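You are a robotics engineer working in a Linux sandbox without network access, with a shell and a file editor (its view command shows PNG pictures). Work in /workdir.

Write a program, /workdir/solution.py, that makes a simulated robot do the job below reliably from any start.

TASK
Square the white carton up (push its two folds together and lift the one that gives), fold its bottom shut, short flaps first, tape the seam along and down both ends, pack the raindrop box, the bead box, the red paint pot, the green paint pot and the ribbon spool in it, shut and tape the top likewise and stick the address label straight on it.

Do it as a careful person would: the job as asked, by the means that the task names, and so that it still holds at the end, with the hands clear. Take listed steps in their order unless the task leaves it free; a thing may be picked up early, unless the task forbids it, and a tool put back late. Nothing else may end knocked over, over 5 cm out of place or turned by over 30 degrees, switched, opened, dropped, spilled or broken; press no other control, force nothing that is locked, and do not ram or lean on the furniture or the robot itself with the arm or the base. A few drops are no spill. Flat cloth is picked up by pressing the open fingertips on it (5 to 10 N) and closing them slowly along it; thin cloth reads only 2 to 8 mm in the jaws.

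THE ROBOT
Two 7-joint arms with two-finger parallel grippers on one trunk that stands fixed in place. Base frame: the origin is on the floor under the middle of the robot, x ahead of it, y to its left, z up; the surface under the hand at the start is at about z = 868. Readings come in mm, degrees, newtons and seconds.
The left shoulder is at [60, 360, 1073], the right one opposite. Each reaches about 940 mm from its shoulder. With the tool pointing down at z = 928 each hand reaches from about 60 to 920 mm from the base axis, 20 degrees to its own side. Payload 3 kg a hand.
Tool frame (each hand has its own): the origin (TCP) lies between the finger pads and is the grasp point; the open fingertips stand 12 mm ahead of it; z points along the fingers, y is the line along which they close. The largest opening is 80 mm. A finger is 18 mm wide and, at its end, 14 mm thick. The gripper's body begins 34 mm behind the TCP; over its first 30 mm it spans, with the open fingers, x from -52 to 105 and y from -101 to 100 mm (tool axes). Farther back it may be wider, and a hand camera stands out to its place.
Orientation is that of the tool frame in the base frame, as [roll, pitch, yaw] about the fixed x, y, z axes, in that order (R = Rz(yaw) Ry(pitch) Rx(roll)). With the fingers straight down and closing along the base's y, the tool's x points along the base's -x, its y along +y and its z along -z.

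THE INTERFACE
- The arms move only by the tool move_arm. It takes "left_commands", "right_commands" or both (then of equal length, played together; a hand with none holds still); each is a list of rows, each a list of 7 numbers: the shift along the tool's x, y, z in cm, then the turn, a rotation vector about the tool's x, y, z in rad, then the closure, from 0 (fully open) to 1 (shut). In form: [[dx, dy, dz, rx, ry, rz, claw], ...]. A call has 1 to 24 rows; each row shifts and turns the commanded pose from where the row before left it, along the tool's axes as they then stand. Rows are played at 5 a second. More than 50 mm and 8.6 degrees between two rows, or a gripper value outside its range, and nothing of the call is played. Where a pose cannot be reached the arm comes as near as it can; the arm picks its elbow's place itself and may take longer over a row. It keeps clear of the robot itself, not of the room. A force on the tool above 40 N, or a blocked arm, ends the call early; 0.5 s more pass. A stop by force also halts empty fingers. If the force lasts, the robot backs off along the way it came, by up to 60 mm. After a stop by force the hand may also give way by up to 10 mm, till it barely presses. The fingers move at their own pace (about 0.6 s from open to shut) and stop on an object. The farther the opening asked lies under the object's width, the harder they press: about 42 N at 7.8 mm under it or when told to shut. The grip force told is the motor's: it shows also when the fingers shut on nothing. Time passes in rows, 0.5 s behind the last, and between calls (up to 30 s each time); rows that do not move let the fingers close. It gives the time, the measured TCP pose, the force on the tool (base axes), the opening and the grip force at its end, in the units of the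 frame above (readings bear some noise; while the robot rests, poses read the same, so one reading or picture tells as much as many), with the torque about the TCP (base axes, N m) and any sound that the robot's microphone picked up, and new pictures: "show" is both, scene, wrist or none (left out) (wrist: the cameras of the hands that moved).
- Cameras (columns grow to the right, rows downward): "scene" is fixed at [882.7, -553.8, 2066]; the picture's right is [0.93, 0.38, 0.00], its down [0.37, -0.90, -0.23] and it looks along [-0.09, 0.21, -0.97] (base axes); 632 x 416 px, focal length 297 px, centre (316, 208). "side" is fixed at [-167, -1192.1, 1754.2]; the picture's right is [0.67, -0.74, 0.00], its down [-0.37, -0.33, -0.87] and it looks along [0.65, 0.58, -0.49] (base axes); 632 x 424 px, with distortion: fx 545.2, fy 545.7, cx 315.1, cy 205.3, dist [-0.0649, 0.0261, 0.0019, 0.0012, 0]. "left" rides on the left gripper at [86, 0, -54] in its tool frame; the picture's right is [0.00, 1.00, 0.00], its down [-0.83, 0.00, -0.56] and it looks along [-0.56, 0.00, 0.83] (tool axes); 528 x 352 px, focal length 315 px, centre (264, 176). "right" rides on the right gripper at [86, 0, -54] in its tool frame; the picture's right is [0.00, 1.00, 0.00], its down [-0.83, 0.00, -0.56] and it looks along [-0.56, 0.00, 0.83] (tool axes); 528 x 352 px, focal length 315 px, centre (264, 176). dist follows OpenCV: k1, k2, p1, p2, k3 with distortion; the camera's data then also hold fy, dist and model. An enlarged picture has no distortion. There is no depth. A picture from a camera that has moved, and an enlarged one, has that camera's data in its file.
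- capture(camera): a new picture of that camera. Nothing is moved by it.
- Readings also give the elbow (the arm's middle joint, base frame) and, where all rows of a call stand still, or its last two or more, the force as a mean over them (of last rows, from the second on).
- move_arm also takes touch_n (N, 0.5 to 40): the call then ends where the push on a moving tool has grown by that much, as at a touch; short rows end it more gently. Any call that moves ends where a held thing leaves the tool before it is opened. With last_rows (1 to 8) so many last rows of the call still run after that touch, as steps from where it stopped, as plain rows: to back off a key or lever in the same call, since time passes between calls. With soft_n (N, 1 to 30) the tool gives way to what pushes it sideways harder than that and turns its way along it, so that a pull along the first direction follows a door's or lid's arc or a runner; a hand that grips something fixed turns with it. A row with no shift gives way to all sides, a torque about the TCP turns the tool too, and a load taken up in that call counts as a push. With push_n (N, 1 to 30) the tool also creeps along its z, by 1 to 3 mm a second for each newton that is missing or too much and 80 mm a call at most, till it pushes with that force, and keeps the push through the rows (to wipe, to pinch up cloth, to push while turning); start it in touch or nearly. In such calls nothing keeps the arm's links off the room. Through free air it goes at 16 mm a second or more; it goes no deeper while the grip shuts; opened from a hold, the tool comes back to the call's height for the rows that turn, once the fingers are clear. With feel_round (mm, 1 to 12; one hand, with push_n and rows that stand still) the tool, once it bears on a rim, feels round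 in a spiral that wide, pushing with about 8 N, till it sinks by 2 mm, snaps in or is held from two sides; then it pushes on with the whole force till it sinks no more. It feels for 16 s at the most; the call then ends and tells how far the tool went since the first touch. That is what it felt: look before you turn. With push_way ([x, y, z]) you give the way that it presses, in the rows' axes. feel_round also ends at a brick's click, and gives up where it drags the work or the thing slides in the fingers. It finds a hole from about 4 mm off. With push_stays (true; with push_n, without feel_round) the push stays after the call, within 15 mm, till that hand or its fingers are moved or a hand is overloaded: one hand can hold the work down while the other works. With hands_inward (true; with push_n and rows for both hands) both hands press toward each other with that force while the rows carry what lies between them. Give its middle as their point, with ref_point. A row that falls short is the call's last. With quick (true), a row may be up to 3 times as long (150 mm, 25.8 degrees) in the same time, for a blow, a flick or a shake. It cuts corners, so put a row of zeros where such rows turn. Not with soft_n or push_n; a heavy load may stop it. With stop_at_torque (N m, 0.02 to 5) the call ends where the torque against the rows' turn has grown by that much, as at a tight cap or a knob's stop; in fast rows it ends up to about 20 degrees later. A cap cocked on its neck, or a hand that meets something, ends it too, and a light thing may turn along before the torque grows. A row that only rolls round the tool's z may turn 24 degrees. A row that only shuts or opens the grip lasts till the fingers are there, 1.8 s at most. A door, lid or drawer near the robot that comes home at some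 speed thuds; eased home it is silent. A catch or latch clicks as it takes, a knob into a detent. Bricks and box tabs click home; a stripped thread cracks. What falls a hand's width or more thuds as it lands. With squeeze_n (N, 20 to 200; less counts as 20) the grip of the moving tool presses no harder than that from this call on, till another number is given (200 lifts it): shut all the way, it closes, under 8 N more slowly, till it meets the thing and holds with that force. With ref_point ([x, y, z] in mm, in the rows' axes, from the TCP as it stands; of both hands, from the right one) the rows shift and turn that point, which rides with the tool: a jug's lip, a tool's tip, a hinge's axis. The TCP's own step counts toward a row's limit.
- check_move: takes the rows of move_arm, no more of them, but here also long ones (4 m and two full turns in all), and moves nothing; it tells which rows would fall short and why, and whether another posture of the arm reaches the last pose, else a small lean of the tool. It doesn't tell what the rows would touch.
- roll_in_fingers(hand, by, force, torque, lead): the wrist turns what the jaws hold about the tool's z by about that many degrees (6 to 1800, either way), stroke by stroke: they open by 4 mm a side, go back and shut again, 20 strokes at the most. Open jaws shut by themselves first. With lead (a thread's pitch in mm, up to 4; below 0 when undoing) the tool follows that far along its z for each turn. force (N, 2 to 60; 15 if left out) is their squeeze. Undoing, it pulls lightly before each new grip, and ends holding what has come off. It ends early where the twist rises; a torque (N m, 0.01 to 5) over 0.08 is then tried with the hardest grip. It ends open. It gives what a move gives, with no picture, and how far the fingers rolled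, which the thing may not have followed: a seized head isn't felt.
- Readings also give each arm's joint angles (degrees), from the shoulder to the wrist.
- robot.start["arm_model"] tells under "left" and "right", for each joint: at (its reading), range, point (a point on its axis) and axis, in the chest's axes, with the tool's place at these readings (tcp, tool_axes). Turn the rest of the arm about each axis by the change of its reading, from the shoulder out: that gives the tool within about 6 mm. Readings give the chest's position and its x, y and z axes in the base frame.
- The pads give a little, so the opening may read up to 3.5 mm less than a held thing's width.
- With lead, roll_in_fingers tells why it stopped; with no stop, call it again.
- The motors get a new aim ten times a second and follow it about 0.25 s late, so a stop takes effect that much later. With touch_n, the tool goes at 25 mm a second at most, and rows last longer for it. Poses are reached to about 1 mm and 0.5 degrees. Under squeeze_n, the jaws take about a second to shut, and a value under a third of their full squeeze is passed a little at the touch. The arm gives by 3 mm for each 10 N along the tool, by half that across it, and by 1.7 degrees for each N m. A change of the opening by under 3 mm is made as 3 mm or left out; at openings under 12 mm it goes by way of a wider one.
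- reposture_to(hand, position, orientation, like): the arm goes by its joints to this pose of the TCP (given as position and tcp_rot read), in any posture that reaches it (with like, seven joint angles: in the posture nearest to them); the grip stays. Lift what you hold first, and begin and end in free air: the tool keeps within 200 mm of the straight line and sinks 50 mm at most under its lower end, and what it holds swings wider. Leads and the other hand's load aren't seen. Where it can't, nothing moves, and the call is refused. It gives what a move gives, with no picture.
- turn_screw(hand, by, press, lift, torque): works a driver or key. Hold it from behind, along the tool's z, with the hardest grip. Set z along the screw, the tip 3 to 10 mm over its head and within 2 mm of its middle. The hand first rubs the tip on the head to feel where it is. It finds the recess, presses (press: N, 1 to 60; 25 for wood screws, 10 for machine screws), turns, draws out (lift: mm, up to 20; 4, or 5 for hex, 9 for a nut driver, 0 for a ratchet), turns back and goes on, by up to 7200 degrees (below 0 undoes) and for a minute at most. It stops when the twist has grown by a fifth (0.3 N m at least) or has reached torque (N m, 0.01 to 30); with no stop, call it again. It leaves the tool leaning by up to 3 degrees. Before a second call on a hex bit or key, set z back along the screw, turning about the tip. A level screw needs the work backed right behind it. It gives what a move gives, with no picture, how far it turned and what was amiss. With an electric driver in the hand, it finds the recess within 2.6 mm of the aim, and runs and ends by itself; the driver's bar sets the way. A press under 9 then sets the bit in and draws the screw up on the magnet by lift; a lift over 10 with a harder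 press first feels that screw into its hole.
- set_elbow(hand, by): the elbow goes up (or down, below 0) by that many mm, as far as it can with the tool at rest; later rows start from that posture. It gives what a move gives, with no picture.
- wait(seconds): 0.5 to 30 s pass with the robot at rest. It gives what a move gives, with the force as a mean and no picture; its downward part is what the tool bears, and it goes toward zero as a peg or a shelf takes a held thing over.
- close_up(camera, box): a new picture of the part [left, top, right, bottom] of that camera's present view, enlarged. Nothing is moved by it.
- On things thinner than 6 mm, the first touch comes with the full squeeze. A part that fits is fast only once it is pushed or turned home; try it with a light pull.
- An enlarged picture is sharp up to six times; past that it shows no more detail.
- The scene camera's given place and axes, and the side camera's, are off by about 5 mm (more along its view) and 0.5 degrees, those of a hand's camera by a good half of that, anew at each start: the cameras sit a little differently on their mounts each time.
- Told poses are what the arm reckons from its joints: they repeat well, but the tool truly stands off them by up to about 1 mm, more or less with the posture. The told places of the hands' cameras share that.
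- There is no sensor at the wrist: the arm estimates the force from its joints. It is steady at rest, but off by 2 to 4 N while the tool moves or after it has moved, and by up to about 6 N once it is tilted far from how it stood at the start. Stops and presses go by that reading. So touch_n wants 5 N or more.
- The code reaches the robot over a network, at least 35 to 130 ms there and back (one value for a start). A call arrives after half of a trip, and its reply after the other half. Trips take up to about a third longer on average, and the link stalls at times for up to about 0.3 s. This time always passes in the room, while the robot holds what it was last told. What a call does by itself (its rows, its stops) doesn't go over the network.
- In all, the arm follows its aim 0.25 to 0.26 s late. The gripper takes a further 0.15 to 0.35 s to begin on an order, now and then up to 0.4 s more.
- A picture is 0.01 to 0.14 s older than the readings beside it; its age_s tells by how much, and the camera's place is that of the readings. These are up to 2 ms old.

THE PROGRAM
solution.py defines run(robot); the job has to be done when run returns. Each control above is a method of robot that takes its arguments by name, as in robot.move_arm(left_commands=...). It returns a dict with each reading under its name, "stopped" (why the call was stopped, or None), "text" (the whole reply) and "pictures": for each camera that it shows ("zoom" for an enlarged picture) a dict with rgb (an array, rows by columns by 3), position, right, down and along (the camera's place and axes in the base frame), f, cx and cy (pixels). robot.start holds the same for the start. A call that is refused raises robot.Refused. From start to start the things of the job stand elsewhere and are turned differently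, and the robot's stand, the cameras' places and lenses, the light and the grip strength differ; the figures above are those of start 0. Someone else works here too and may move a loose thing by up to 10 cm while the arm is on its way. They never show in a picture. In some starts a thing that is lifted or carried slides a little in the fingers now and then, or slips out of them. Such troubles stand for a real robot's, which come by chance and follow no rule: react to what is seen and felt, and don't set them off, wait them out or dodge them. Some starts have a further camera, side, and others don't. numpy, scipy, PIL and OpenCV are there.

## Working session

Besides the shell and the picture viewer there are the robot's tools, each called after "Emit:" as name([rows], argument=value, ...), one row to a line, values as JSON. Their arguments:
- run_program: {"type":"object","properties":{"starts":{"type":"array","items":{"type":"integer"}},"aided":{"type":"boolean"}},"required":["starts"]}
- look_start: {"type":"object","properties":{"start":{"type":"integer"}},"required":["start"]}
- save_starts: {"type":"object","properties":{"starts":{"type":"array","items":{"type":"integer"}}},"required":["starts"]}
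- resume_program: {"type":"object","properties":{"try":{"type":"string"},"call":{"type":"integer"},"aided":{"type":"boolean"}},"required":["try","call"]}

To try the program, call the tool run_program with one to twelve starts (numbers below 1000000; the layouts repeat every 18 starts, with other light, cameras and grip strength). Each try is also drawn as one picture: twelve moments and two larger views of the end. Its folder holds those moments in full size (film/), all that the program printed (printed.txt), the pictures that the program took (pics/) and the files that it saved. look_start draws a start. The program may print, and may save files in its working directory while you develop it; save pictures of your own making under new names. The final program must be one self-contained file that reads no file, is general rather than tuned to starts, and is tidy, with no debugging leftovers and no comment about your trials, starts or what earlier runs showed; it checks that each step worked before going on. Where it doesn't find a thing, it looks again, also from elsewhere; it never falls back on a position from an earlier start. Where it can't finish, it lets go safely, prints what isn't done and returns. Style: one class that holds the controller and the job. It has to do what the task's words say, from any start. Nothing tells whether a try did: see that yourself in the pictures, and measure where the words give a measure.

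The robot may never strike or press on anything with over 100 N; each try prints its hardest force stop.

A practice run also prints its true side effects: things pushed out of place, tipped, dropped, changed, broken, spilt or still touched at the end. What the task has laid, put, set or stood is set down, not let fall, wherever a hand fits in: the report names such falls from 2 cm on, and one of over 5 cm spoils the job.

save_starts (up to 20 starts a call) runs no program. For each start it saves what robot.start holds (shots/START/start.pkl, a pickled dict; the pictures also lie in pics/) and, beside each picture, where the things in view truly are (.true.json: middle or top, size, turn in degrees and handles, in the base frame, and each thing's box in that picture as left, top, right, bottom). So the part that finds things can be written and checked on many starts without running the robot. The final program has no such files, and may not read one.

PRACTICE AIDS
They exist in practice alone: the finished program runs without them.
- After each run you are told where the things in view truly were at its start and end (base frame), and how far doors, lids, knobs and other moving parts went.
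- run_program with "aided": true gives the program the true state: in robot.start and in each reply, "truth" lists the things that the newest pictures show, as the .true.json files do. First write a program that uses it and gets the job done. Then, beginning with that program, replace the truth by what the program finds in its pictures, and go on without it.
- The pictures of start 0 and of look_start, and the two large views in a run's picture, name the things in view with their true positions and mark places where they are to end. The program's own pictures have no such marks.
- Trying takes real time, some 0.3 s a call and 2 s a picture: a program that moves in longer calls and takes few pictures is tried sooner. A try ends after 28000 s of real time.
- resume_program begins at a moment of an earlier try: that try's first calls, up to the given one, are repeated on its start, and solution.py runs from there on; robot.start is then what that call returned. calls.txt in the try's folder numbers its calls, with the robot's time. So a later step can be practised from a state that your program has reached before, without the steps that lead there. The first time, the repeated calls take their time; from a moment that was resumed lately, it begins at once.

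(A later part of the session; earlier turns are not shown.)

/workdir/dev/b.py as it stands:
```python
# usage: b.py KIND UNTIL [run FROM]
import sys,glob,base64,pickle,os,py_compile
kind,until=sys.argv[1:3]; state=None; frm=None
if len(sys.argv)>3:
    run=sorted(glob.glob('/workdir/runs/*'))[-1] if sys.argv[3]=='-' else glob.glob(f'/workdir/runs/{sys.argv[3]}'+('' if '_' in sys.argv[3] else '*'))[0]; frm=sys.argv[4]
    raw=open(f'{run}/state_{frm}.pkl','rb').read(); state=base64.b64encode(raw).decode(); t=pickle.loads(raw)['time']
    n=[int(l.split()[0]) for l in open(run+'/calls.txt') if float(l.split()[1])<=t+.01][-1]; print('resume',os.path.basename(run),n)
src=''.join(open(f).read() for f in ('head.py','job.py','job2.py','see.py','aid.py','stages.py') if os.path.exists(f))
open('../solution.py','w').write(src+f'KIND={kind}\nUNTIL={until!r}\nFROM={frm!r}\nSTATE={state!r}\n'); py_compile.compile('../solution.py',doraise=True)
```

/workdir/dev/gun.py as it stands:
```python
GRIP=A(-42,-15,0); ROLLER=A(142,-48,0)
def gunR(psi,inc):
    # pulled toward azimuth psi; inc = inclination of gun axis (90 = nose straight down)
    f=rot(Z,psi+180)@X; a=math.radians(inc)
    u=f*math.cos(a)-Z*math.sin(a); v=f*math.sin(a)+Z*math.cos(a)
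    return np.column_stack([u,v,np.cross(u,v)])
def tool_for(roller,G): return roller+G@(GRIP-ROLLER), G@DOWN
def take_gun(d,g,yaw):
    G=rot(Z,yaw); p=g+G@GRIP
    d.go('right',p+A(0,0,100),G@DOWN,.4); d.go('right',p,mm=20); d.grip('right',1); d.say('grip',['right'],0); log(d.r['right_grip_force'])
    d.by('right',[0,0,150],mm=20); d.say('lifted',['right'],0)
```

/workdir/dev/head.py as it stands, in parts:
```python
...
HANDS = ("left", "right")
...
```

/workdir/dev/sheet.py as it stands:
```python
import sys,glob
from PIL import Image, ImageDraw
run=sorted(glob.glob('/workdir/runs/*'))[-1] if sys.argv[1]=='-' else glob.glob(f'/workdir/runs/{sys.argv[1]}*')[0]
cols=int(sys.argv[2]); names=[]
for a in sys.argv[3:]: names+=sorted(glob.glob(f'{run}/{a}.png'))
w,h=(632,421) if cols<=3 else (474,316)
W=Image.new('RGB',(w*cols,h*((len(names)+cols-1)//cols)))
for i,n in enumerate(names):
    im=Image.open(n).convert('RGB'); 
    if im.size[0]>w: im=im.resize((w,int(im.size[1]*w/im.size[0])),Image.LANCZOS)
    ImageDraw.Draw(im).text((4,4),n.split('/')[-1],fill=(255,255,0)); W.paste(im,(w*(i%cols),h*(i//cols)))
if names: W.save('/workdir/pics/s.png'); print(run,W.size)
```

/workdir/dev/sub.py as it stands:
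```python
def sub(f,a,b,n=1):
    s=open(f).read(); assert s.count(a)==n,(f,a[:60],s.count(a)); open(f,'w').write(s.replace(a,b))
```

```bash
cd /workdir/dev; ./G 078_start41 aside tape2 | grep -n -i -E "grip_flaps|carry_by|setback|==|withdraw" | cut -c1-230 | head -40; grep -h -E "grip_flaps" ../runs/078_start{27,36,42,34,39,40}/log.txt | grep -v feel | cut -c1-200 | awk 'NR<=40'
```

```text
1:== aside t=612.2
21:648 attempt.grip_flaps L[567 -87 1094] F[0 1 1] w44 
22:649 attempt.grip_flaps L[567 -88 1030] F[1 0 3] w44 
23:652 attempt.grip_flaps R[513 -307 1096] F[0 -1 0] w44 
24:653 attempt.grip_flaps R[513 -308 1032] F[0 0 -1] w44 
26:661 attempt.grip_flaps L[567 -88 1027] F[1 0 8] w3 R[513 -308 1028] F[1 -3 2] w3 
27:666 attempt.carry_by_flaps L[426 -127 1039] F[3 -3 1] w3 R[604 -271 1040] F[0 0 -2] w3 | C[415 -178 927] y77 t90 lw88 bb90 lb90 fb90 rb90
28:668 attempt.carry_by_flaps L[412 -138 1038] F[2 -2 1] w3 R[607 -258 1040] F[-1 0 -2] w4 SHORT (row 3: the arm would meet the other arm; short by 4.0 mm and 1.0 degrees) | C[408 -191 926] y85 t90 lw88 
29:NOTE setback a place is out of reach
44:699 attempt.grip_flaps L[412 -136 1097] F[1 -1 2] w44 
45:701 attempt.grip_flaps L[412 -137 1034] F[1 -1 2] w44 
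46:704 attempt.grip_flaps R[604 -258 1093] F[0 0 -1] w43 
47:706 attempt.grip_flaps R[603 -258 1029] F[0 -2 0] w43 | C[408 -191 916] y85 t90 lw88 bb90 lb90 fb90 rb90
49:714 attempt.grip_flaps L[412 -137 1027] F[0 2 7] w3 R[604 -258 1028] F[5 -2 2] w3 
50:719 attempt.carry_by_flaps L[405 -146 1041] F[1 -2 0] w3 R[606 -255 1037] F[0 2 -1] w3 | C[402 -199 929] y88 t91 lw88 bb90 lb90 fb90 rb90
51:720 attempt.carry_by_flaps L[404 -146 1029] F[1 -2 4] w3 R[606 -255 1028] F[-1 0 9] w3 | C[401 -200 917] y89 t90 lw88 bb90 lb90 fb90 rb90
65:== pack t=748.0
162:== shut2 t=979.2
169:997 attempt.grip_flaps L[404 -144 1093] F[0 1 1] w44 
170:998 attempt.grip_flaps L[404 -144 1029] F[0 1 2] w44 
171:1001 attempt.grip_flaps R[601 -253 1093] F[1 -2 0] w44 
172:1004 attempt.grip_flaps R[602 -255 1075] F[1 -2 -1] w44 STOP stopped in row 3 (right hand): the arm was blocked (forearm on the other arm); t 
173:NOTE setback stopped in row 3 (right hand): the arm was blocked (forearm on the other arm); the commanded pose is now the measured one
174:1006 place_carton.withdraw L[404 -143 1030] F[2 1 1] w44 SHORT (row 4: the arm would meet the other arm; short by 13.0 mm and 0.0 degrees) 
175:1008 place_carton.withdraw R[602 -254 1134] F[1 0 -1] w44 
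178:1014 withdraw.park L[380 479 1230] F[2 -1 0] w44 R[379 -480 1228] F[0 0 -1] w44 
183:1025 attempt.grip_flaps L[403 -147 1093] F[1 0 2] w44 
184:1026 attempt.grip_flaps L[403 -146 1030] F[0 0 2] w44 
185:1031 attempt.grip_flaps R[603 -254 1094] F[1 0 -2] w44 
186:1033 attempt.grip_flaps R[602 -253 1030] F[0 -1 0] w44 
188:1039 attempt.grip_flaps L[402 -146 1028] F[1 2 6] w3 R[604 -254 1029] F[1 -1 5] w3 | C[401 -199 915] y88 t90 lw88 bb90 lb90 fb90 rb90
189:1044 attempt.carry_by_flaps L[542 -86 1037] F[-3 -2 -1] w3 R[525 -315 1038] F[7 2 -2] w4 | C[492 -107 925] y22 t90 lw88 bb90 lb90 fb90 rb90
190:1046 attempt.carry_by_flaps L[576 -90 1037] F[-4 -2 0] w4 R[515 -311 1038] F[5 1 -2] w4 | C[523 -101 925] y11 t90 lw88 bb90 lb90 fb90 rb90
191:1047 attempt.carry_by_flaps L[576 -90 1028] F[-2 -3 6] w4 R[515 -312 1028] F[2 0 6] w4 | C[524 -101 916] y11 t90 lw88 bb90 lb90 fb90 rb90
192:1050 attempt.carry_by_flaps L[572 -71 1025] F[-2 1 6] w3 R[520 -331 1025] F[4 0 6] w3 | C[523 -102 916] y11 t90 bt-17 ft-18 lw88 bb90 lb90 fb90 rb90
258 attempt.grip_flaps L[ 491 -126 1192] F[-1  0  0] w44 | C[ 492 -180 1014] y-90 t90 lw90
260 attempt.grip_flaps L[ 491 -126 1128] F[-1  1  1] w44 | C[ 492 -180 1014] y-90 t90 lw90
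263 attempt.grip_flaps R[ 696 -235 1190] F[-1  0  2] w44 | C[ 492 -180 1014] y-90 t90 lw90
265 attempt.grip_flaps R[ 696 -234 1128] F[0 0 0] w44 | C[ 492 -180 1014] y-90 t90 lw90
272 attempt.grip_flaps L[ 491 -126 1126] F[0 0 3] w3 R[ 696 -235 1126] F[ 0 -1  7] w3 | C[ 492 -180 1014] y-90 t90 lw90
652 attempt.grip_flaps L[ 629  -69 1096] F[0 1 0] w44 | C[578 -79 915] y10 t90 bb90 rb90 fb90 lb90 lw88
653 attempt.grip_flaps L[ 630  -69 1096] F[0 2 0] w44 | C[578 -79 915] y10 t90 bb90 rb90 fb90 lb90 lw88
654 attempt.grip_flaps L[ 630  -69 1033] F[0 1 2] w44 | C[578 -79 915] y10 t90 bb90 rb90 fb90 lb90 lw88
657 attempt.grip_flaps R[ 567 -288 1095] F[ 0 -1  0] w44 | C[578 -79 915] y10 t90 bb90 rb90 fb90 lb90 lw88
659 attempt.grip_flaps R[ 568 -288 1032] F[-1  1  2] w44 | C[578 -79 915] y10 t90 bb90 rb90 fb90 lb90 lw88
668 attempt.grip_flaps L[ 629  -70 1028] F[-1  0  5] w3 R[ 568 -288 1027] F[-1 -1  6] w3 | C[578 -80 915] y10 t90 bb90 rb90 fb90 lb90 lw88
907 attempt.grip_flaps L[ 483  -65 1091] F[0 1 0] w44 | C[ 481 -121  915] y89 t90 bb90 rb90 fb90 lb90 lw88
909 attempt.grip_flaps L[ 483  -65 1028] F[-1  1  2] w44 | C[ 481 -121  915] y89 t90 bb90 rb90 fb90 lb90 lw88
912 attempt.grip_flaps R[ 683 -174 1095] F[-2 -2 -1] w44 | C[ 481 -121  915] y89 t90 bb90 rb90 fb90 lb90 lw88
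914 attempt.grip_flaps R[ 683 -174 1031] F[-2 -1  2] w44 | C[ 481 -121  915] y89 t90 bb90 rb90 fb90 lb90 lw88
921 attempt.grip_flaps L[ 482  -65 1027] F[-3  2  6] w3 R[ 683 -174 1027] F[1 0 4] w3 | C[ 481 -121  915] y89 t90 bb90 rb90 fb90 lb90 lw88
261 attempt.grip_flaps L[ 547  -61 1194] F[0 0 0] w44 | C[ 547 -116 1014] y-89 t90 lw89
262 attempt.grip_flaps L[ 547  -60 1130] F[ 1 -1  0] w44 | C[ 547 -116 1014] y-89 t90 lw89
266 attempt.grip_flaps R[ 752 -171 1194] F[-2 -4  0] w44 | C[ 547 -116 1014] y-89 t90 lw89
268 attempt.grip_flaps R[ 752 -171 1130] F[-2 -1 -1] w44 | C[ 547 -116 1014] y-89 t90 lw89
276 attempt.grip_flaps L[ 547  -61 1127] F[0 1 3] w3 R[ 752 -171 1126] F[-2  0  4] w3 | C[ 548 -116 1014] y-89 t90 lw89
653 attempt.grip_flaps L[ 684    0 1096] F[ 0 -1  0] w44 | C[628 -11 915] y9 t90 lb90 bb90 fb90 rb90 lw90
654 attempt.grip_flaps L[ 684    0 1096] F[ 0 -1  0] w44 | C[628 -11 915] y9 t90 lb90 bb90 fb90 rb90 lw90
656 attempt.grip_flaps L[ 684    0 1033] F[-1  0  0] w44 | C[628 -11 915] y9 t90 lb90 bb90 fb90 rb90 lw90
659 attempt.grip_flaps R[ 606 -220 1096] F[-1 -1 -1] w44 | C[628 -11 915] y9 t90 lb90 bb90 fb90 rb90 lw90
660 attempt.grip_flaps R[ 607 -220 1032] F[-1 -1 -1] w44 | C[628 -11 915] y9 t90 lb90 bb90 fb90 rb90 lw90
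669 attempt.grip_flaps L[ 684   -1 1028] F[-1 -1  3] w3 R[ 607 -220 1028] F[-1 -2  5] w3 | C[628 -10 915] y9 t90 lb90 bb90 fb90 rb90 lw90
1141 attempt.grip_flaps L[ 537    7 1094] F[0 0 0] w44 | C[538 -48 915] y90 t90 lb90 bb90 fb90 rb90 lw90
1143 attempt.grip_flaps L[ 537    7 1030] F[ 0 -1  0] w44 | C[538 -48 915] y90 t90 lb90 bb90 fb90 rb90 lw90
1146 attempt.grip_flaps R[ 743 -100 1096] F[-1  0 -1] w44 | C[538 -48 915] y90 t90 lb90 bb90 fb90 rb90 lw90
1148 attempt.grip_flaps R[ 743 -100 1033] F[ 0  0 -1] w44 | C[538 -48 915] y90 t90 lb90 bb90 fb90 rb90 lw90
1157 attempt.grip_flaps L[ 537    6 1028] F[ 2 -4  4] w3 R[ 742 -100 1027] F[-2  0  4] w3 | C[538 -48 915] y90 t90 lb90 bb90 fb90 rb90 lw90
231 attempt.grip_flaps L[ 389  -55 1192] F[ 0  1 -2] w44 | C[ 390 -110 1014] y-89 t90 lw89
233 attempt.grip_flaps L[ 390  -55 1128] F[ 0  0 -1] w44 | C[ 390 -110 1014] y-89 t90 lw89
236 attempt.grip_flaps R[ 594 -166 1191] F[-2  0  0] w44 | C[ 390 -110 1014] y-89 t90 lw89
238 attempt.grip_flaps R[ 593 -167 1127] F[0 0 2] w44 | C[ 390 -110 1014] y-89 t90 lw89
243 attempt.grip_flaps L[ 389  -55 1127] F[2 0 2] w3 R[ 594 -167 1127] F[2 0 6] w3 | C[ 390 -110 1014] y-89 t90 lw89
613 attempt.grip_flaps L[ 562    3 1095] F[ 0 -1 -2] w44 | C[512 -11 915] y17 t90 lw90 lb90 fb90 bb90 rb90
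615 attempt.grip_flaps L[ 562    4 1031] F[ 1  0 -1] w44 | C[512 -11 915] y17 t90 lw90 lb90 fb90 bb90 rb90
618 attempt.grip_flaps R[ 518 -222 1095] F[-1 -1  0] w44 | C[512 -11 915] y17 t90 lw90 lb90 fb90 bb90 rb90
```

```bash
cd /workdir/dev; cat kin.py; diff <(sed -n '/def grip_flaps/,/def place_carton/p' ../runs/078_start41/*.py 2>/dev/null) <(sed -n '/def grip_flaps/,/def place_carton/p' job.py); ls ../runs/078_start41 | grep -v -E "^(v|a)[0-9]"
```

```text
from lib import *
class Arm:
    def __init__(s,start,h):
        m=start['arm_model'][h]; s.h=h
        s.c=A(*start['chest position']); s.at=np.radians(m['at']); s.lo,s.hi=np.radians(m['range']).T
        s.P=np.array(m['point'])+s.c; s.W=np.array([unit(a) for a in m['axis']]); s.t=A(*m['tcp'])+s.c
        s.R=Rot.from_matrix(np.array(m['tool_axes']).T).as_matrix()
        s.K=np.array([[[0,-w[2],w[1]],[w[2],0,-w[0]],[-w[1],w[0],0]] for w in s.W]); s.K2=s.K@s.K
    def fk(s,q):
        d=q-s.at; E=np.eye(3)+np.sin(d)[:,None,None]*s.K+(1-np.cos(d))[:,None,None]*s.K2
        R=np.eye(3); t=np.zeros(3); P=np.empty((7,3)); W=np.empty((7,3))
        for i in range(7):
            P[i]=R@s.P[i]+t; W[i]=R@s.W[i]
            R=R@E[i]; t=P[i]-R@s.P[i]
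        return R@s.t+t,R@s.R,P,W
    def ik(s,p,R,q,it=30,margin=3,centre=0.0):
        q=q.copy(); lo=s.lo+math.radians(margin); hi=s.hi-math.radians(margin)
        for k in range(it):
            t,M,P,W=s.fk(q)
            e=np.r_[(p-t)/300,Rot.from_matrix(R@M.T).as_rotvec()]
            if np.abs(e).max()<5e-4 and (k>2 or not centre): break
            J=np.vstack([np.cross(W,t-P).T/300,W.T])
            free=np.ones(7)
            for _ in range(3):
                Jf=J*free; G=Jf.T@np.linalg.inv(Jf@Jf.T+2e-4*np.eye(6)); dq=G@e
                if centre and k<3:
                    u=(q-(lo+hi)/2)/(hi-lo)*2; dq=dq+(np.eye(7)-G@Jf)@(-centre*u**5*free)
                bad=((q+dq<lo)&(dq<0)|(q+dq>hi)&(dq>0))&(free>0)&((q<=lo+1e-3)|(q>=hi-1e-3))
                if not bad.any(): break
                free[bad]=0
            q=np.clip(q+dq*min(1,.3/(np.abs(dq).max()+1e-9)),lo,hi)
        t,M,P,W=s.fk(q)
        return q,np.linalg.norm(p-t),math.degrees(Rot.from_matrix(R@M.T).magnitude())
    def margin(s,q): return np.degrees(np.minimum(q-s.lo,s.hi-q))
    def sols(s,p,R,n=40,seed=0):
        rng=np.random.default_rng(seed); out=[]
        for i in range(n):
            q,e,a=s.ik(p,R,s.lo+(s.hi-s.lo)*rng.uniform(.1,.9,7),60)
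            if e<1 and a<.5: out.append(q)
        return out
    def follow(s,q,poses,centre=.15):
        p,R=s.fk(q)[:2]; qs=[q]; worst=0
        for p1,R1 in poses:
            rv=Rot.from_matrix(R.T@R1).as_rotvec(); k=max(1,int(max(np.linalg.norm(p1-p)/30,np.linalg.norm(rv)/.12))+1)
            for j in range(1,k+1):
                q,e,a=s.ik(p+(p1-p)*j/k,R@Rot.from_rotvec(rv*j/k).as_matrix(),q,centre=centre); worst=max(worst,e+3*a); qs.append(q)
            p,R=p1,R1
        return np.array(qs),worst
if __name__=='__main__':
    st=pickle.load(open('../shots/8/start.pkl','rb')); a=Arm(st,'right')
    for q in ([45.9,-21.8,-54.9,111.0,-125.5,-8.0,-56.2],[-14.6,19.2,-19.3,110.1,72.7,119.3,0.4]): print(a.fk(np.radians(q))[0],a.fk(np.radians(q))[2][[2,3]])
    for q4 in (6,20,27,60,150,165,174):
        q=a.at.copy(); q[3]=math.radians(q4); P=a.fk(q)[2]; print(q4,np.linalg.norm(P[4]-P[0]))
    exec(open('gun.py').read())
    G=rot(Z,10); p=A(569,-716,897)+G@GRIP
    qs,w=a.follow(a.at,[(p+A(0,0,100),G@DOWN),(p,G@DOWN),(p+A(0,0,150),G@DOWN),(A(500,-600,1150),G@DOWN),tool_for(A(680,-430,960),gunR(180,45))]); print(np.degrees(qs[-1]),w)
4c4
<         for hand in HANDS:
---
>         for hand in HANDS[::-1]:
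6a7,8
>             if hand == "right":
>                 self.swivel(hand, 20)
calls.txt
film
film.png
log.txt
pics
printed.txt
solution.py
state_aside.pkl
state_erect.pkl
state_flip.pkl
state_pack.pkl
state_plan.pkl
state_shut.pkl
state_shut2.pkl
state_tape.pkl
state_tape2.pkl
```

```bash
cd /workdir/dev; python3 - <<'E'
from sub import sub
sub('job.py','''        for hand in HANDS[::-1]:
            above = self.flap_grip''','''        for hand in HANDS:
            above = self.flap_grip''')
E
python3 b.py Dev label
```

```text
(no output)
```

Emit:
run_program(starts=[41,26], aided=true)

```text
start 41: the program ran to its end; ended at 1415 s after 876 calls; force stops 1, the hardest at 42 N; side effects: none; picture: runs/081_start41/film.png
truly, at the start (base frame, mm): raindrop box middle [563.0, -57.0, 884.0], turned 42.0 degrees; white carton inside top [518.0, -240.0, 971.0], turned -89.0 degrees; bead box middle [551.0, 173.0, 885.0], turned 36.0 degrees; red paint pot middle [422.0, -64.0, 890.0], turned -17.0 degrees; green paint pot middle [499.0, 43.0, 890.0], turned 160.0 degrees; ribbon spool middle [631.0, 45.0, 881.0], turned 176.0 degrees; address label middle [730.0, 11.0, 943.0], turned -106.0 degrees; white carton back top flap middle [659.0, -436.0, 881.0], turned to 0.0 degrees (shut 90.0, open 0.0); white carton back wall middle [562.0, -438.0, 881.0], turned to 178.0 degrees (shut 90.0, open 0.0); white carton left top flap middle [649.0, -221.0, 877.0], turned to 0.0 degrees (shut 90.0, open 0.0); white carton front top flap middle [654.0, -236.0, 870.0], turned to 0.0 degrees (shut 90.0, open 0.0); white carton left wall middle [557.0, -223.0, 877.0], turned to 2.0 degrees (shut 90.0, open 0.0); white carton right wall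 middle [563.0, -454.0, 873.0], turned to 2.0 degrees (shut 90.0, open 0.0); white carton back bottom flap middle [466.0, -441.0, 881.0], turned to 0.0 degrees (shut 90.0, open 0.0); white carton left bottom flap middle [465.0, -226.0, 877.0], turned to 0.0 degrees (shut 90.0, open 0.0); white carton front bottom flap middle [461.0, -241.0, 870.0], turned to 0.0 degrees (shut 90.0, open 0.0)
truly, at the end (base frame, mm): white carton middle [512.0, -99.0, 915.0], turned 15.0 degrees; raindrop box middle [556.0, -254.0, 891.0], turned 14.0 degrees; white carton inside top [538.0, -198.0, 876.0], turned 15.0 degrees; bead box middle [522.0, -127.0, 893.0], turned 104.0 degrees; red paint pot middle [573.0, -176.0, 898.0], turned 110.0 degrees; green paint pot middle [528.0, -186.0, 897.0], turned -50.0 degrees; ribbon spool middle [557.0, -233.0, 920.0], turned 99.0 degrees; address label middle [524.0, -150.0, 963.0], turned -75.0 degrees; open cardboard box middle [667.0, 528.0, 988.0], turned -87.0 degrees; white carton left top flap middle [476.0, -212.0, 957.0], turned to 89.9 degrees (shut 90.0, open 0.0); white carton back top flap middle [556.0, -245.0, 961.0], turned to 89.7 degrees (shut 90.0, open 0.0); white carton left wall middle [428.0, -227.0, 915.0], turned to 88.2 degrees (shut 90.0, open 0.0); white carton back wall middle [569.0, -295.0, 915.0], turned to 91.8 degrees (shut 90.0, open 0.0); red tape gun middle [570.0, -630.0, 897.0], turned 15.0 degrees; white carton front top flap middle [525.0, -148.0, 961.0], turned to 90.1 degrees (shut 90.0, open 0.0)
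truly, parts that move: white carton back top flap turns from 90 (shut) to 0 (open) degrees: 0 at the start, -17.3 to 90.2 on the way, 89.7 at the end; white carton back wall turns from 90 (shut) to 0 (open) degrees: 178 at the start, 77 to 178 on the way, 91.8 at the end; white carton left top flap turns from 90 (shut) to 0 (open) degrees: 0 at the start, 0 to 107.7 on the way, 89.9 at the end; white carton front top flap turns from 90 (shut) to 0 (open) degrees: 0 at the start, -17.1 to 90.2 on the way, 90.1 at the end; white carton left wall turns from 90 (shut) to 0 (open) degrees: 2 at the start, 2 to 103 on the way, 88.2 at the end; white carton right wall turns from 90 (shut) to 0 (open) degrees: 2 at the start, 2 to 103 on the way, 88.2 at the end; white carton back bottom flap turns from 90 (shut) to 0 (open) degrees: 0 at the start, -21.4 to 90.2 on the way, 90 at the end; white carton left bottom flap turns from 90 (shut) to 0 (open) degrees: 0 at the start, -1 to 106.8 on the way, 89.8 at the end

start 26: the program ran to its end; ended at 701 s after 445 calls; force stops 3, the hardest at 52 N; side effects: none; picture: runs/081_start26/film.png
truly, at the start (base frame, mm): white carton middle [560.0, -280.0, 870.0], turned -90.0 degrees; raindrop box middle [450.0, 10.0, 884.0], turned -150.0 degrees; white carton inside top [520.0, -280.0, 971.0], turned -90.0 degrees; bead box middle [606.0, -15.0, 885.0], turned -148.0 degrees; red paint pot middle [426.0, 121.0, 890.0], turned 10.0 degrees; green paint pot middle [607.0, 82.0, 890.0], turned 20.0 degrees; ribbon spool middle [508.0, 117.0, 881.0], turned 32.0 degrees; address label middle [708.0, -50.0, 943.0], turned -90.0 degrees; white carton left bottom flap middle [468.0, -265.0,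 877.0], turned to 0.0 degrees (shut 90.0, open 0.0); white carton front bottom flap middle [464.0, -280.0, 870.0], turned to 0.0 degrees (shut 90.0, open 0.0); white carton back bottom flap middle [464.0, -480.0, 881.0], turned to 0.0 degrees (shut 90.0, open 0.0); white carton right bottom flap middle [468.0, -495.0, 873.0], turned to -0.0 degrees (shut 90.0, open 0.0); white carton left wall middle [560.0, -265.0, 877.0], turned to 2.0 degrees (shut 90.0, open 0.0); white carton back wall middle [560.0, -480.0, 881.0], turned to 178.0 degrees (shut 90.0, open 0.0); white carton right wall middle [560.0, -495.0, 873.0], turned to 2.0 degrees (shut 90.0, open 0.0); label feeder middle [731.0, -50.0, 905.0], turned -90.0 degrees
truly, at the end (base frame, mm): white carton middle [500.0, -170.0, 1014.0], turned -166.0 degrees; raindrop box middle [415.0, 15.0, 884.0], turned -90.0 degrees; white carton inside top [525.0, -269.0, 1054.0], turned -166.0 degrees; bead box middle [520.0, 16.0, 885.0], turned -180.0 degrees; red paint pot middle [426.0, 121.0, 890.0], turned 10.0 degrees; green paint pot middle [607.0, 82.0, 890.0], turned 20.0 degrees; ribbon spool middle [508.0, 117.0, 881.0], turned 32.0 degrees; address label middle [708.0, -50.0, 943.0], turned -90.0 degrees; white carton back bottom flap middle [534.0, -330.0, 1091.0], turned to 53.1 degrees (shut 90.0, open 0.0); white carton right bottom flap middle [458.0, -287.0, 1057.0], turned to 89.0 degrees (shut 90.0, open 0.0); white carton right wall middle [409.0, -298.0, 1014.0], turned to 88.4 degrees (shut 90.0, open 0.0); white carton back wall middle [544.0, -369.0, 1014.0], turned to 91.6 degrees (shut 90.0, open 0.0); white carton front bottom flap middle [510.0, -210.0, 1091.0], turned to 53.2 degrees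 (shut 90.0, open 0.0); white carton left bottom flap middle [586.0, -252.0, 1057.0], turned to 89.0 degrees (shut 90.0, open 0.0); white carton right top flap middle [409.0, -298.0, 922.0], turned to -0.0 degrees (shut 90.0, open 0.0); white carton back top flap middle [544.0, -368.0, 918.0], turned to 0.9 degrees (shut 90.0, open 0.0)
truly, parts that move: white carton left bottom flap turns from 90 (shut) to 0 (open) degrees: 0 at the start, -0.4 to 107.3 on the way, 89 at the end; white carton front bottom flap turns from 90 (shut) to 0 (open) degrees: 0 at the start, -22.1 to 90.2 on the way, 53.2 at the end; white carton back bottom flap turns from 90 (shut) to 0 (open) degrees: 0 at the start, -23.3 to 90.2 on the way, 53.1 at the end; white carton right bottom flap turns from 90 (shut) to 0 (open) degrees: -0 at the start, -1.5 to 105.1 on the way, 89 at the end; white carton left wall turns from 90 (shut) to 0 (open) degrees: 2 at the start, 2 to 103.4 on the way, 88.4 at the end; white carton back wall turns from 90 (shut) to 0 (open) degrees: 178 at the start, 76.6 to 178 on the way, 91.6 at the end; white carton right wall turns from 90 (shut) to 0 (open) degrees: 2 at the start, 2 to 103.4 on the way, 88.4 at the end; white carton back top flap turns from 90 (shut) to 0 (open) degrees: 0 at the start, 0 to 1.6 on the way, 0.9 at the end
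STUCK tape could not tape the seam
```

```bash
cd /workdir/dev; ./T 2 | cut -c1-190
```

```text
## 081_start26
erect SEE red paint pot 1 [-8.8 5.3 -0. ] (([417.2, 126.3]), 0.0)
shut SEE carton 2 [1.5 -8.2 -0.3] (([497.1, -268.9]), 92.7)
tape 474 attempt.roll_tape R[642 -247 1251] F[0 -5 0] w22 q[-36 25 30 95 81 112 53] e[245 -442 1330] STOP stopped in row 3 (left hand): the force on the to
tape NOTE setback stopped in row 3 (left hand): the force on the tool passed its limit at 52 N (the readings are from after the stop) (hand on the other ar
tape 475 tape R[642 -247 1251] F[0 -3 -1] w22 STOP stopped in row 1 (left hand): the arm was blocked (hand on something outside); t 
tape STUCK tape could not tape the seam
## 081_start41
erect SEE red paint pot 1 [-8.3 7.7 -0. ] (([413.7, -56.3]), 0.0)
pack NOTE moved red paint pot [27. -79. 0.] to [445. -33. 890.] tilt 0 hands [126 565]
pack 794 drag.descend L[452 -43 1011] F[0 0 7] w8 STOP stopped in row 5 (left hand): the force on the tool passed its limit at 42 N (th 
label label -0.0 0 [963.0, 963.0] [-1.6 49. 1.2]
```

```bash
cd /workdir/dev; ./G 081_start26 tape | head -24 | cut -c1-250; grep -E "edge" ../runs/081_start26/log.txt; python3 sheet.py 081_start26 2 'a04*'; echo; ./G 081_start41 pack shut2 | grep -B8 -A12 "NOTE moved" | cut -c1-170
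```

```text
== tape t=433.6
437 search.look R[501 -731 1124] F[1 1 2] w80 | C[497 -171 1014] y-167 t90 lb89 fb53 bb53 rb89 lw88
SEE gun 1 [-2.6 -3.5 0.2] (array([566.4, -719.5]), 10.2)
440 tape.hold_flaps L[640 81 1210] F[0 2 2] w80 q[6 17 23 76 -6 87 29] e[223 308 1351] 
443 tape.hold_flaps L[429 -295 1153] F[1 -1 2] w80 q[52 38 27 57 -46 86 90] e[186 136 1274] 
446 tape.hold_flaps L[429 -295 1078] F[0 -3 6] w45 q[49 38 26 69 -47 77 95] e[195 143 1276] | C[497 -172 1014] y-167 t90 lb90 fb89 bb89 rb90 lw88
452 hold_flaps.feel L[429 -295 1076] F[1 -2 19] w45 | C[497 -172 1014] y-167 t90 lb90 fb90 bb90 rb90 lw88
454 search.look R[503 -731 1124] F[-1 0 1] w80 
SEE gun 1 [-2.4 -2.9 0.2] (array([566.6, -718.9]), 10.2)
456 take_gun.reposture R[503 -730 1125] F[0 0 1] w80 q[-59 5 21 103 -5 74 -46] e[139 -436 1381] 
458 tape.take_gun R[531 -743 958] F[0 0 0] w52 
STAYED red [-1.7 -1. -0.3] 0.91
461 tape.take_gun R[531 -742 898] F[-1 0 1] w52 
463 take_gun.jaws R[531 -742 899] F[-1 0 3] w22 
468 attempt.roll_tape R[391 -566 1034] F[1 -4 1] w22 q[-58 24 15 106 21 126 -15] e[184 -522 1328] 
473 attempt.roll_tape R[628 -251 1270] F[-1 -4 -2] w22 q[-37 22 31 96 82 114 50] e[233 -438 1339] 
474 attempt.roll_tape R[642 -247 1251] F[0 -5 0] w22 q[-36 25 30 95 81 112 53] e[245 -442 1330] STOP stopped in row 3 (left hand): the force on the tool passed its limit at 52 N (th | C[499 -169 1014]
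NOTE setback stopped in row 3 (left hand): the force on the tool passed its limit at 52 N (the readings are from after the stop) (hand on the other arm); the commanded pose is now the measured one
475 tape R[642 -247 1251] F[0 -3 -1] w22 STOP stopped in row 1 (left hand): the arm was blocked (hand on something outside); t | C[499 -169 1014] y-166 t90 lb90 fb88 bb88 rb90 lw88
476 tape R[628 -250 1268] F[-1 -4 -2] w22 
478 tape R[570 -408 1267] F[1 -3 -2] w22 | C[499 -169 1014] y-166 t90 lb90 fb88 bb87 rb90 lw88
480 tape R[451 -534 1190] F[1 -2 -1] w22 
482 tape R[390 -565 1034] F[-1 -3 2] w22 
483 tape R[407 -587 1023] F[0 -2 -2] w22 
edge 370.0 273.0 station (array([ 530., -265.,  868.]), 12.0) square [ 470.  -245.2  868. ] pack [ 505. -200.  868.] mount {'left': array([ 1.5, -1. , -1. ]), 'right': array([ 0.8,  1.5, -5.4])}
/workdir/runs/081_start26 (1264, 421)

760 set_down.descend L[464 -196 920] F[2 0 1] w59 
765 set_down.feel L[464 -196 906] F[0 0 4] w59 | C[403 -198 915] y88 t90 lw88 bb90 lb90 fb90 rb90
766 set_down.jaws L[464 -196 905] F[0 0 2] w71 | C[403 -198 916] y88 t90 lw88 bb90 lb90 fb90 rb90
772 put_in.push_back L[468 -196 908] F[1 0 2] w71 | C[403 -198 915] y88 t90 lw88 bb90 lb90 fb90 rb90
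774 pack.rise L[467 -196 1110] F[1 0 0] w71 
775 lies_inside.lies_inside L[467 -196 1110] F[1 0 0] w71 
PACKED bead box [0.1 69.8 25. ] 178.0 0
781 take.travel L[417 47 1111] F[2 -1 1] w56 
NOTE moved red paint pot [27. -79. 0.] to [445. -33. 890.] tilt 0 hands [126 565]
783 put_in.take L[417 47 984] F[1 0 1] w56 
SEE red paint pot 1 [-2.5 1.2 -0. ] (array([444.5, -36.8]), 0.0)
785 travel.rise L[418 48 1112] F[1 0 0] w56 
788 take.travel L[447 -38 1110] F[0 1 1] w56 
789 put_in.take L[447 -38 1110] F[0 1 1] w56 
SEE red paint pot 1 [-0.5 1. -0. ] (array([446.5, -37. ]), 0.0)
792 drag.travel L[448 -38 1110] F[0 0 0] w8 
794 drag.descend L[452 -43 1011] F[0 0 7] w8 STOP stopped in row 5 (left hand): the force on the tool passed its limit at 42 N (th 
795 drag.rise L[451 -43 1023] F[1 0 0] w8 
797 travel.rise L[451 -43 1112] F[1 0 1] w8 
798 take.travel L[419 10 1112] F[1 0 1] w56 
800 put_in.take L[419 11 984] F[1 -1 1] w56 
```

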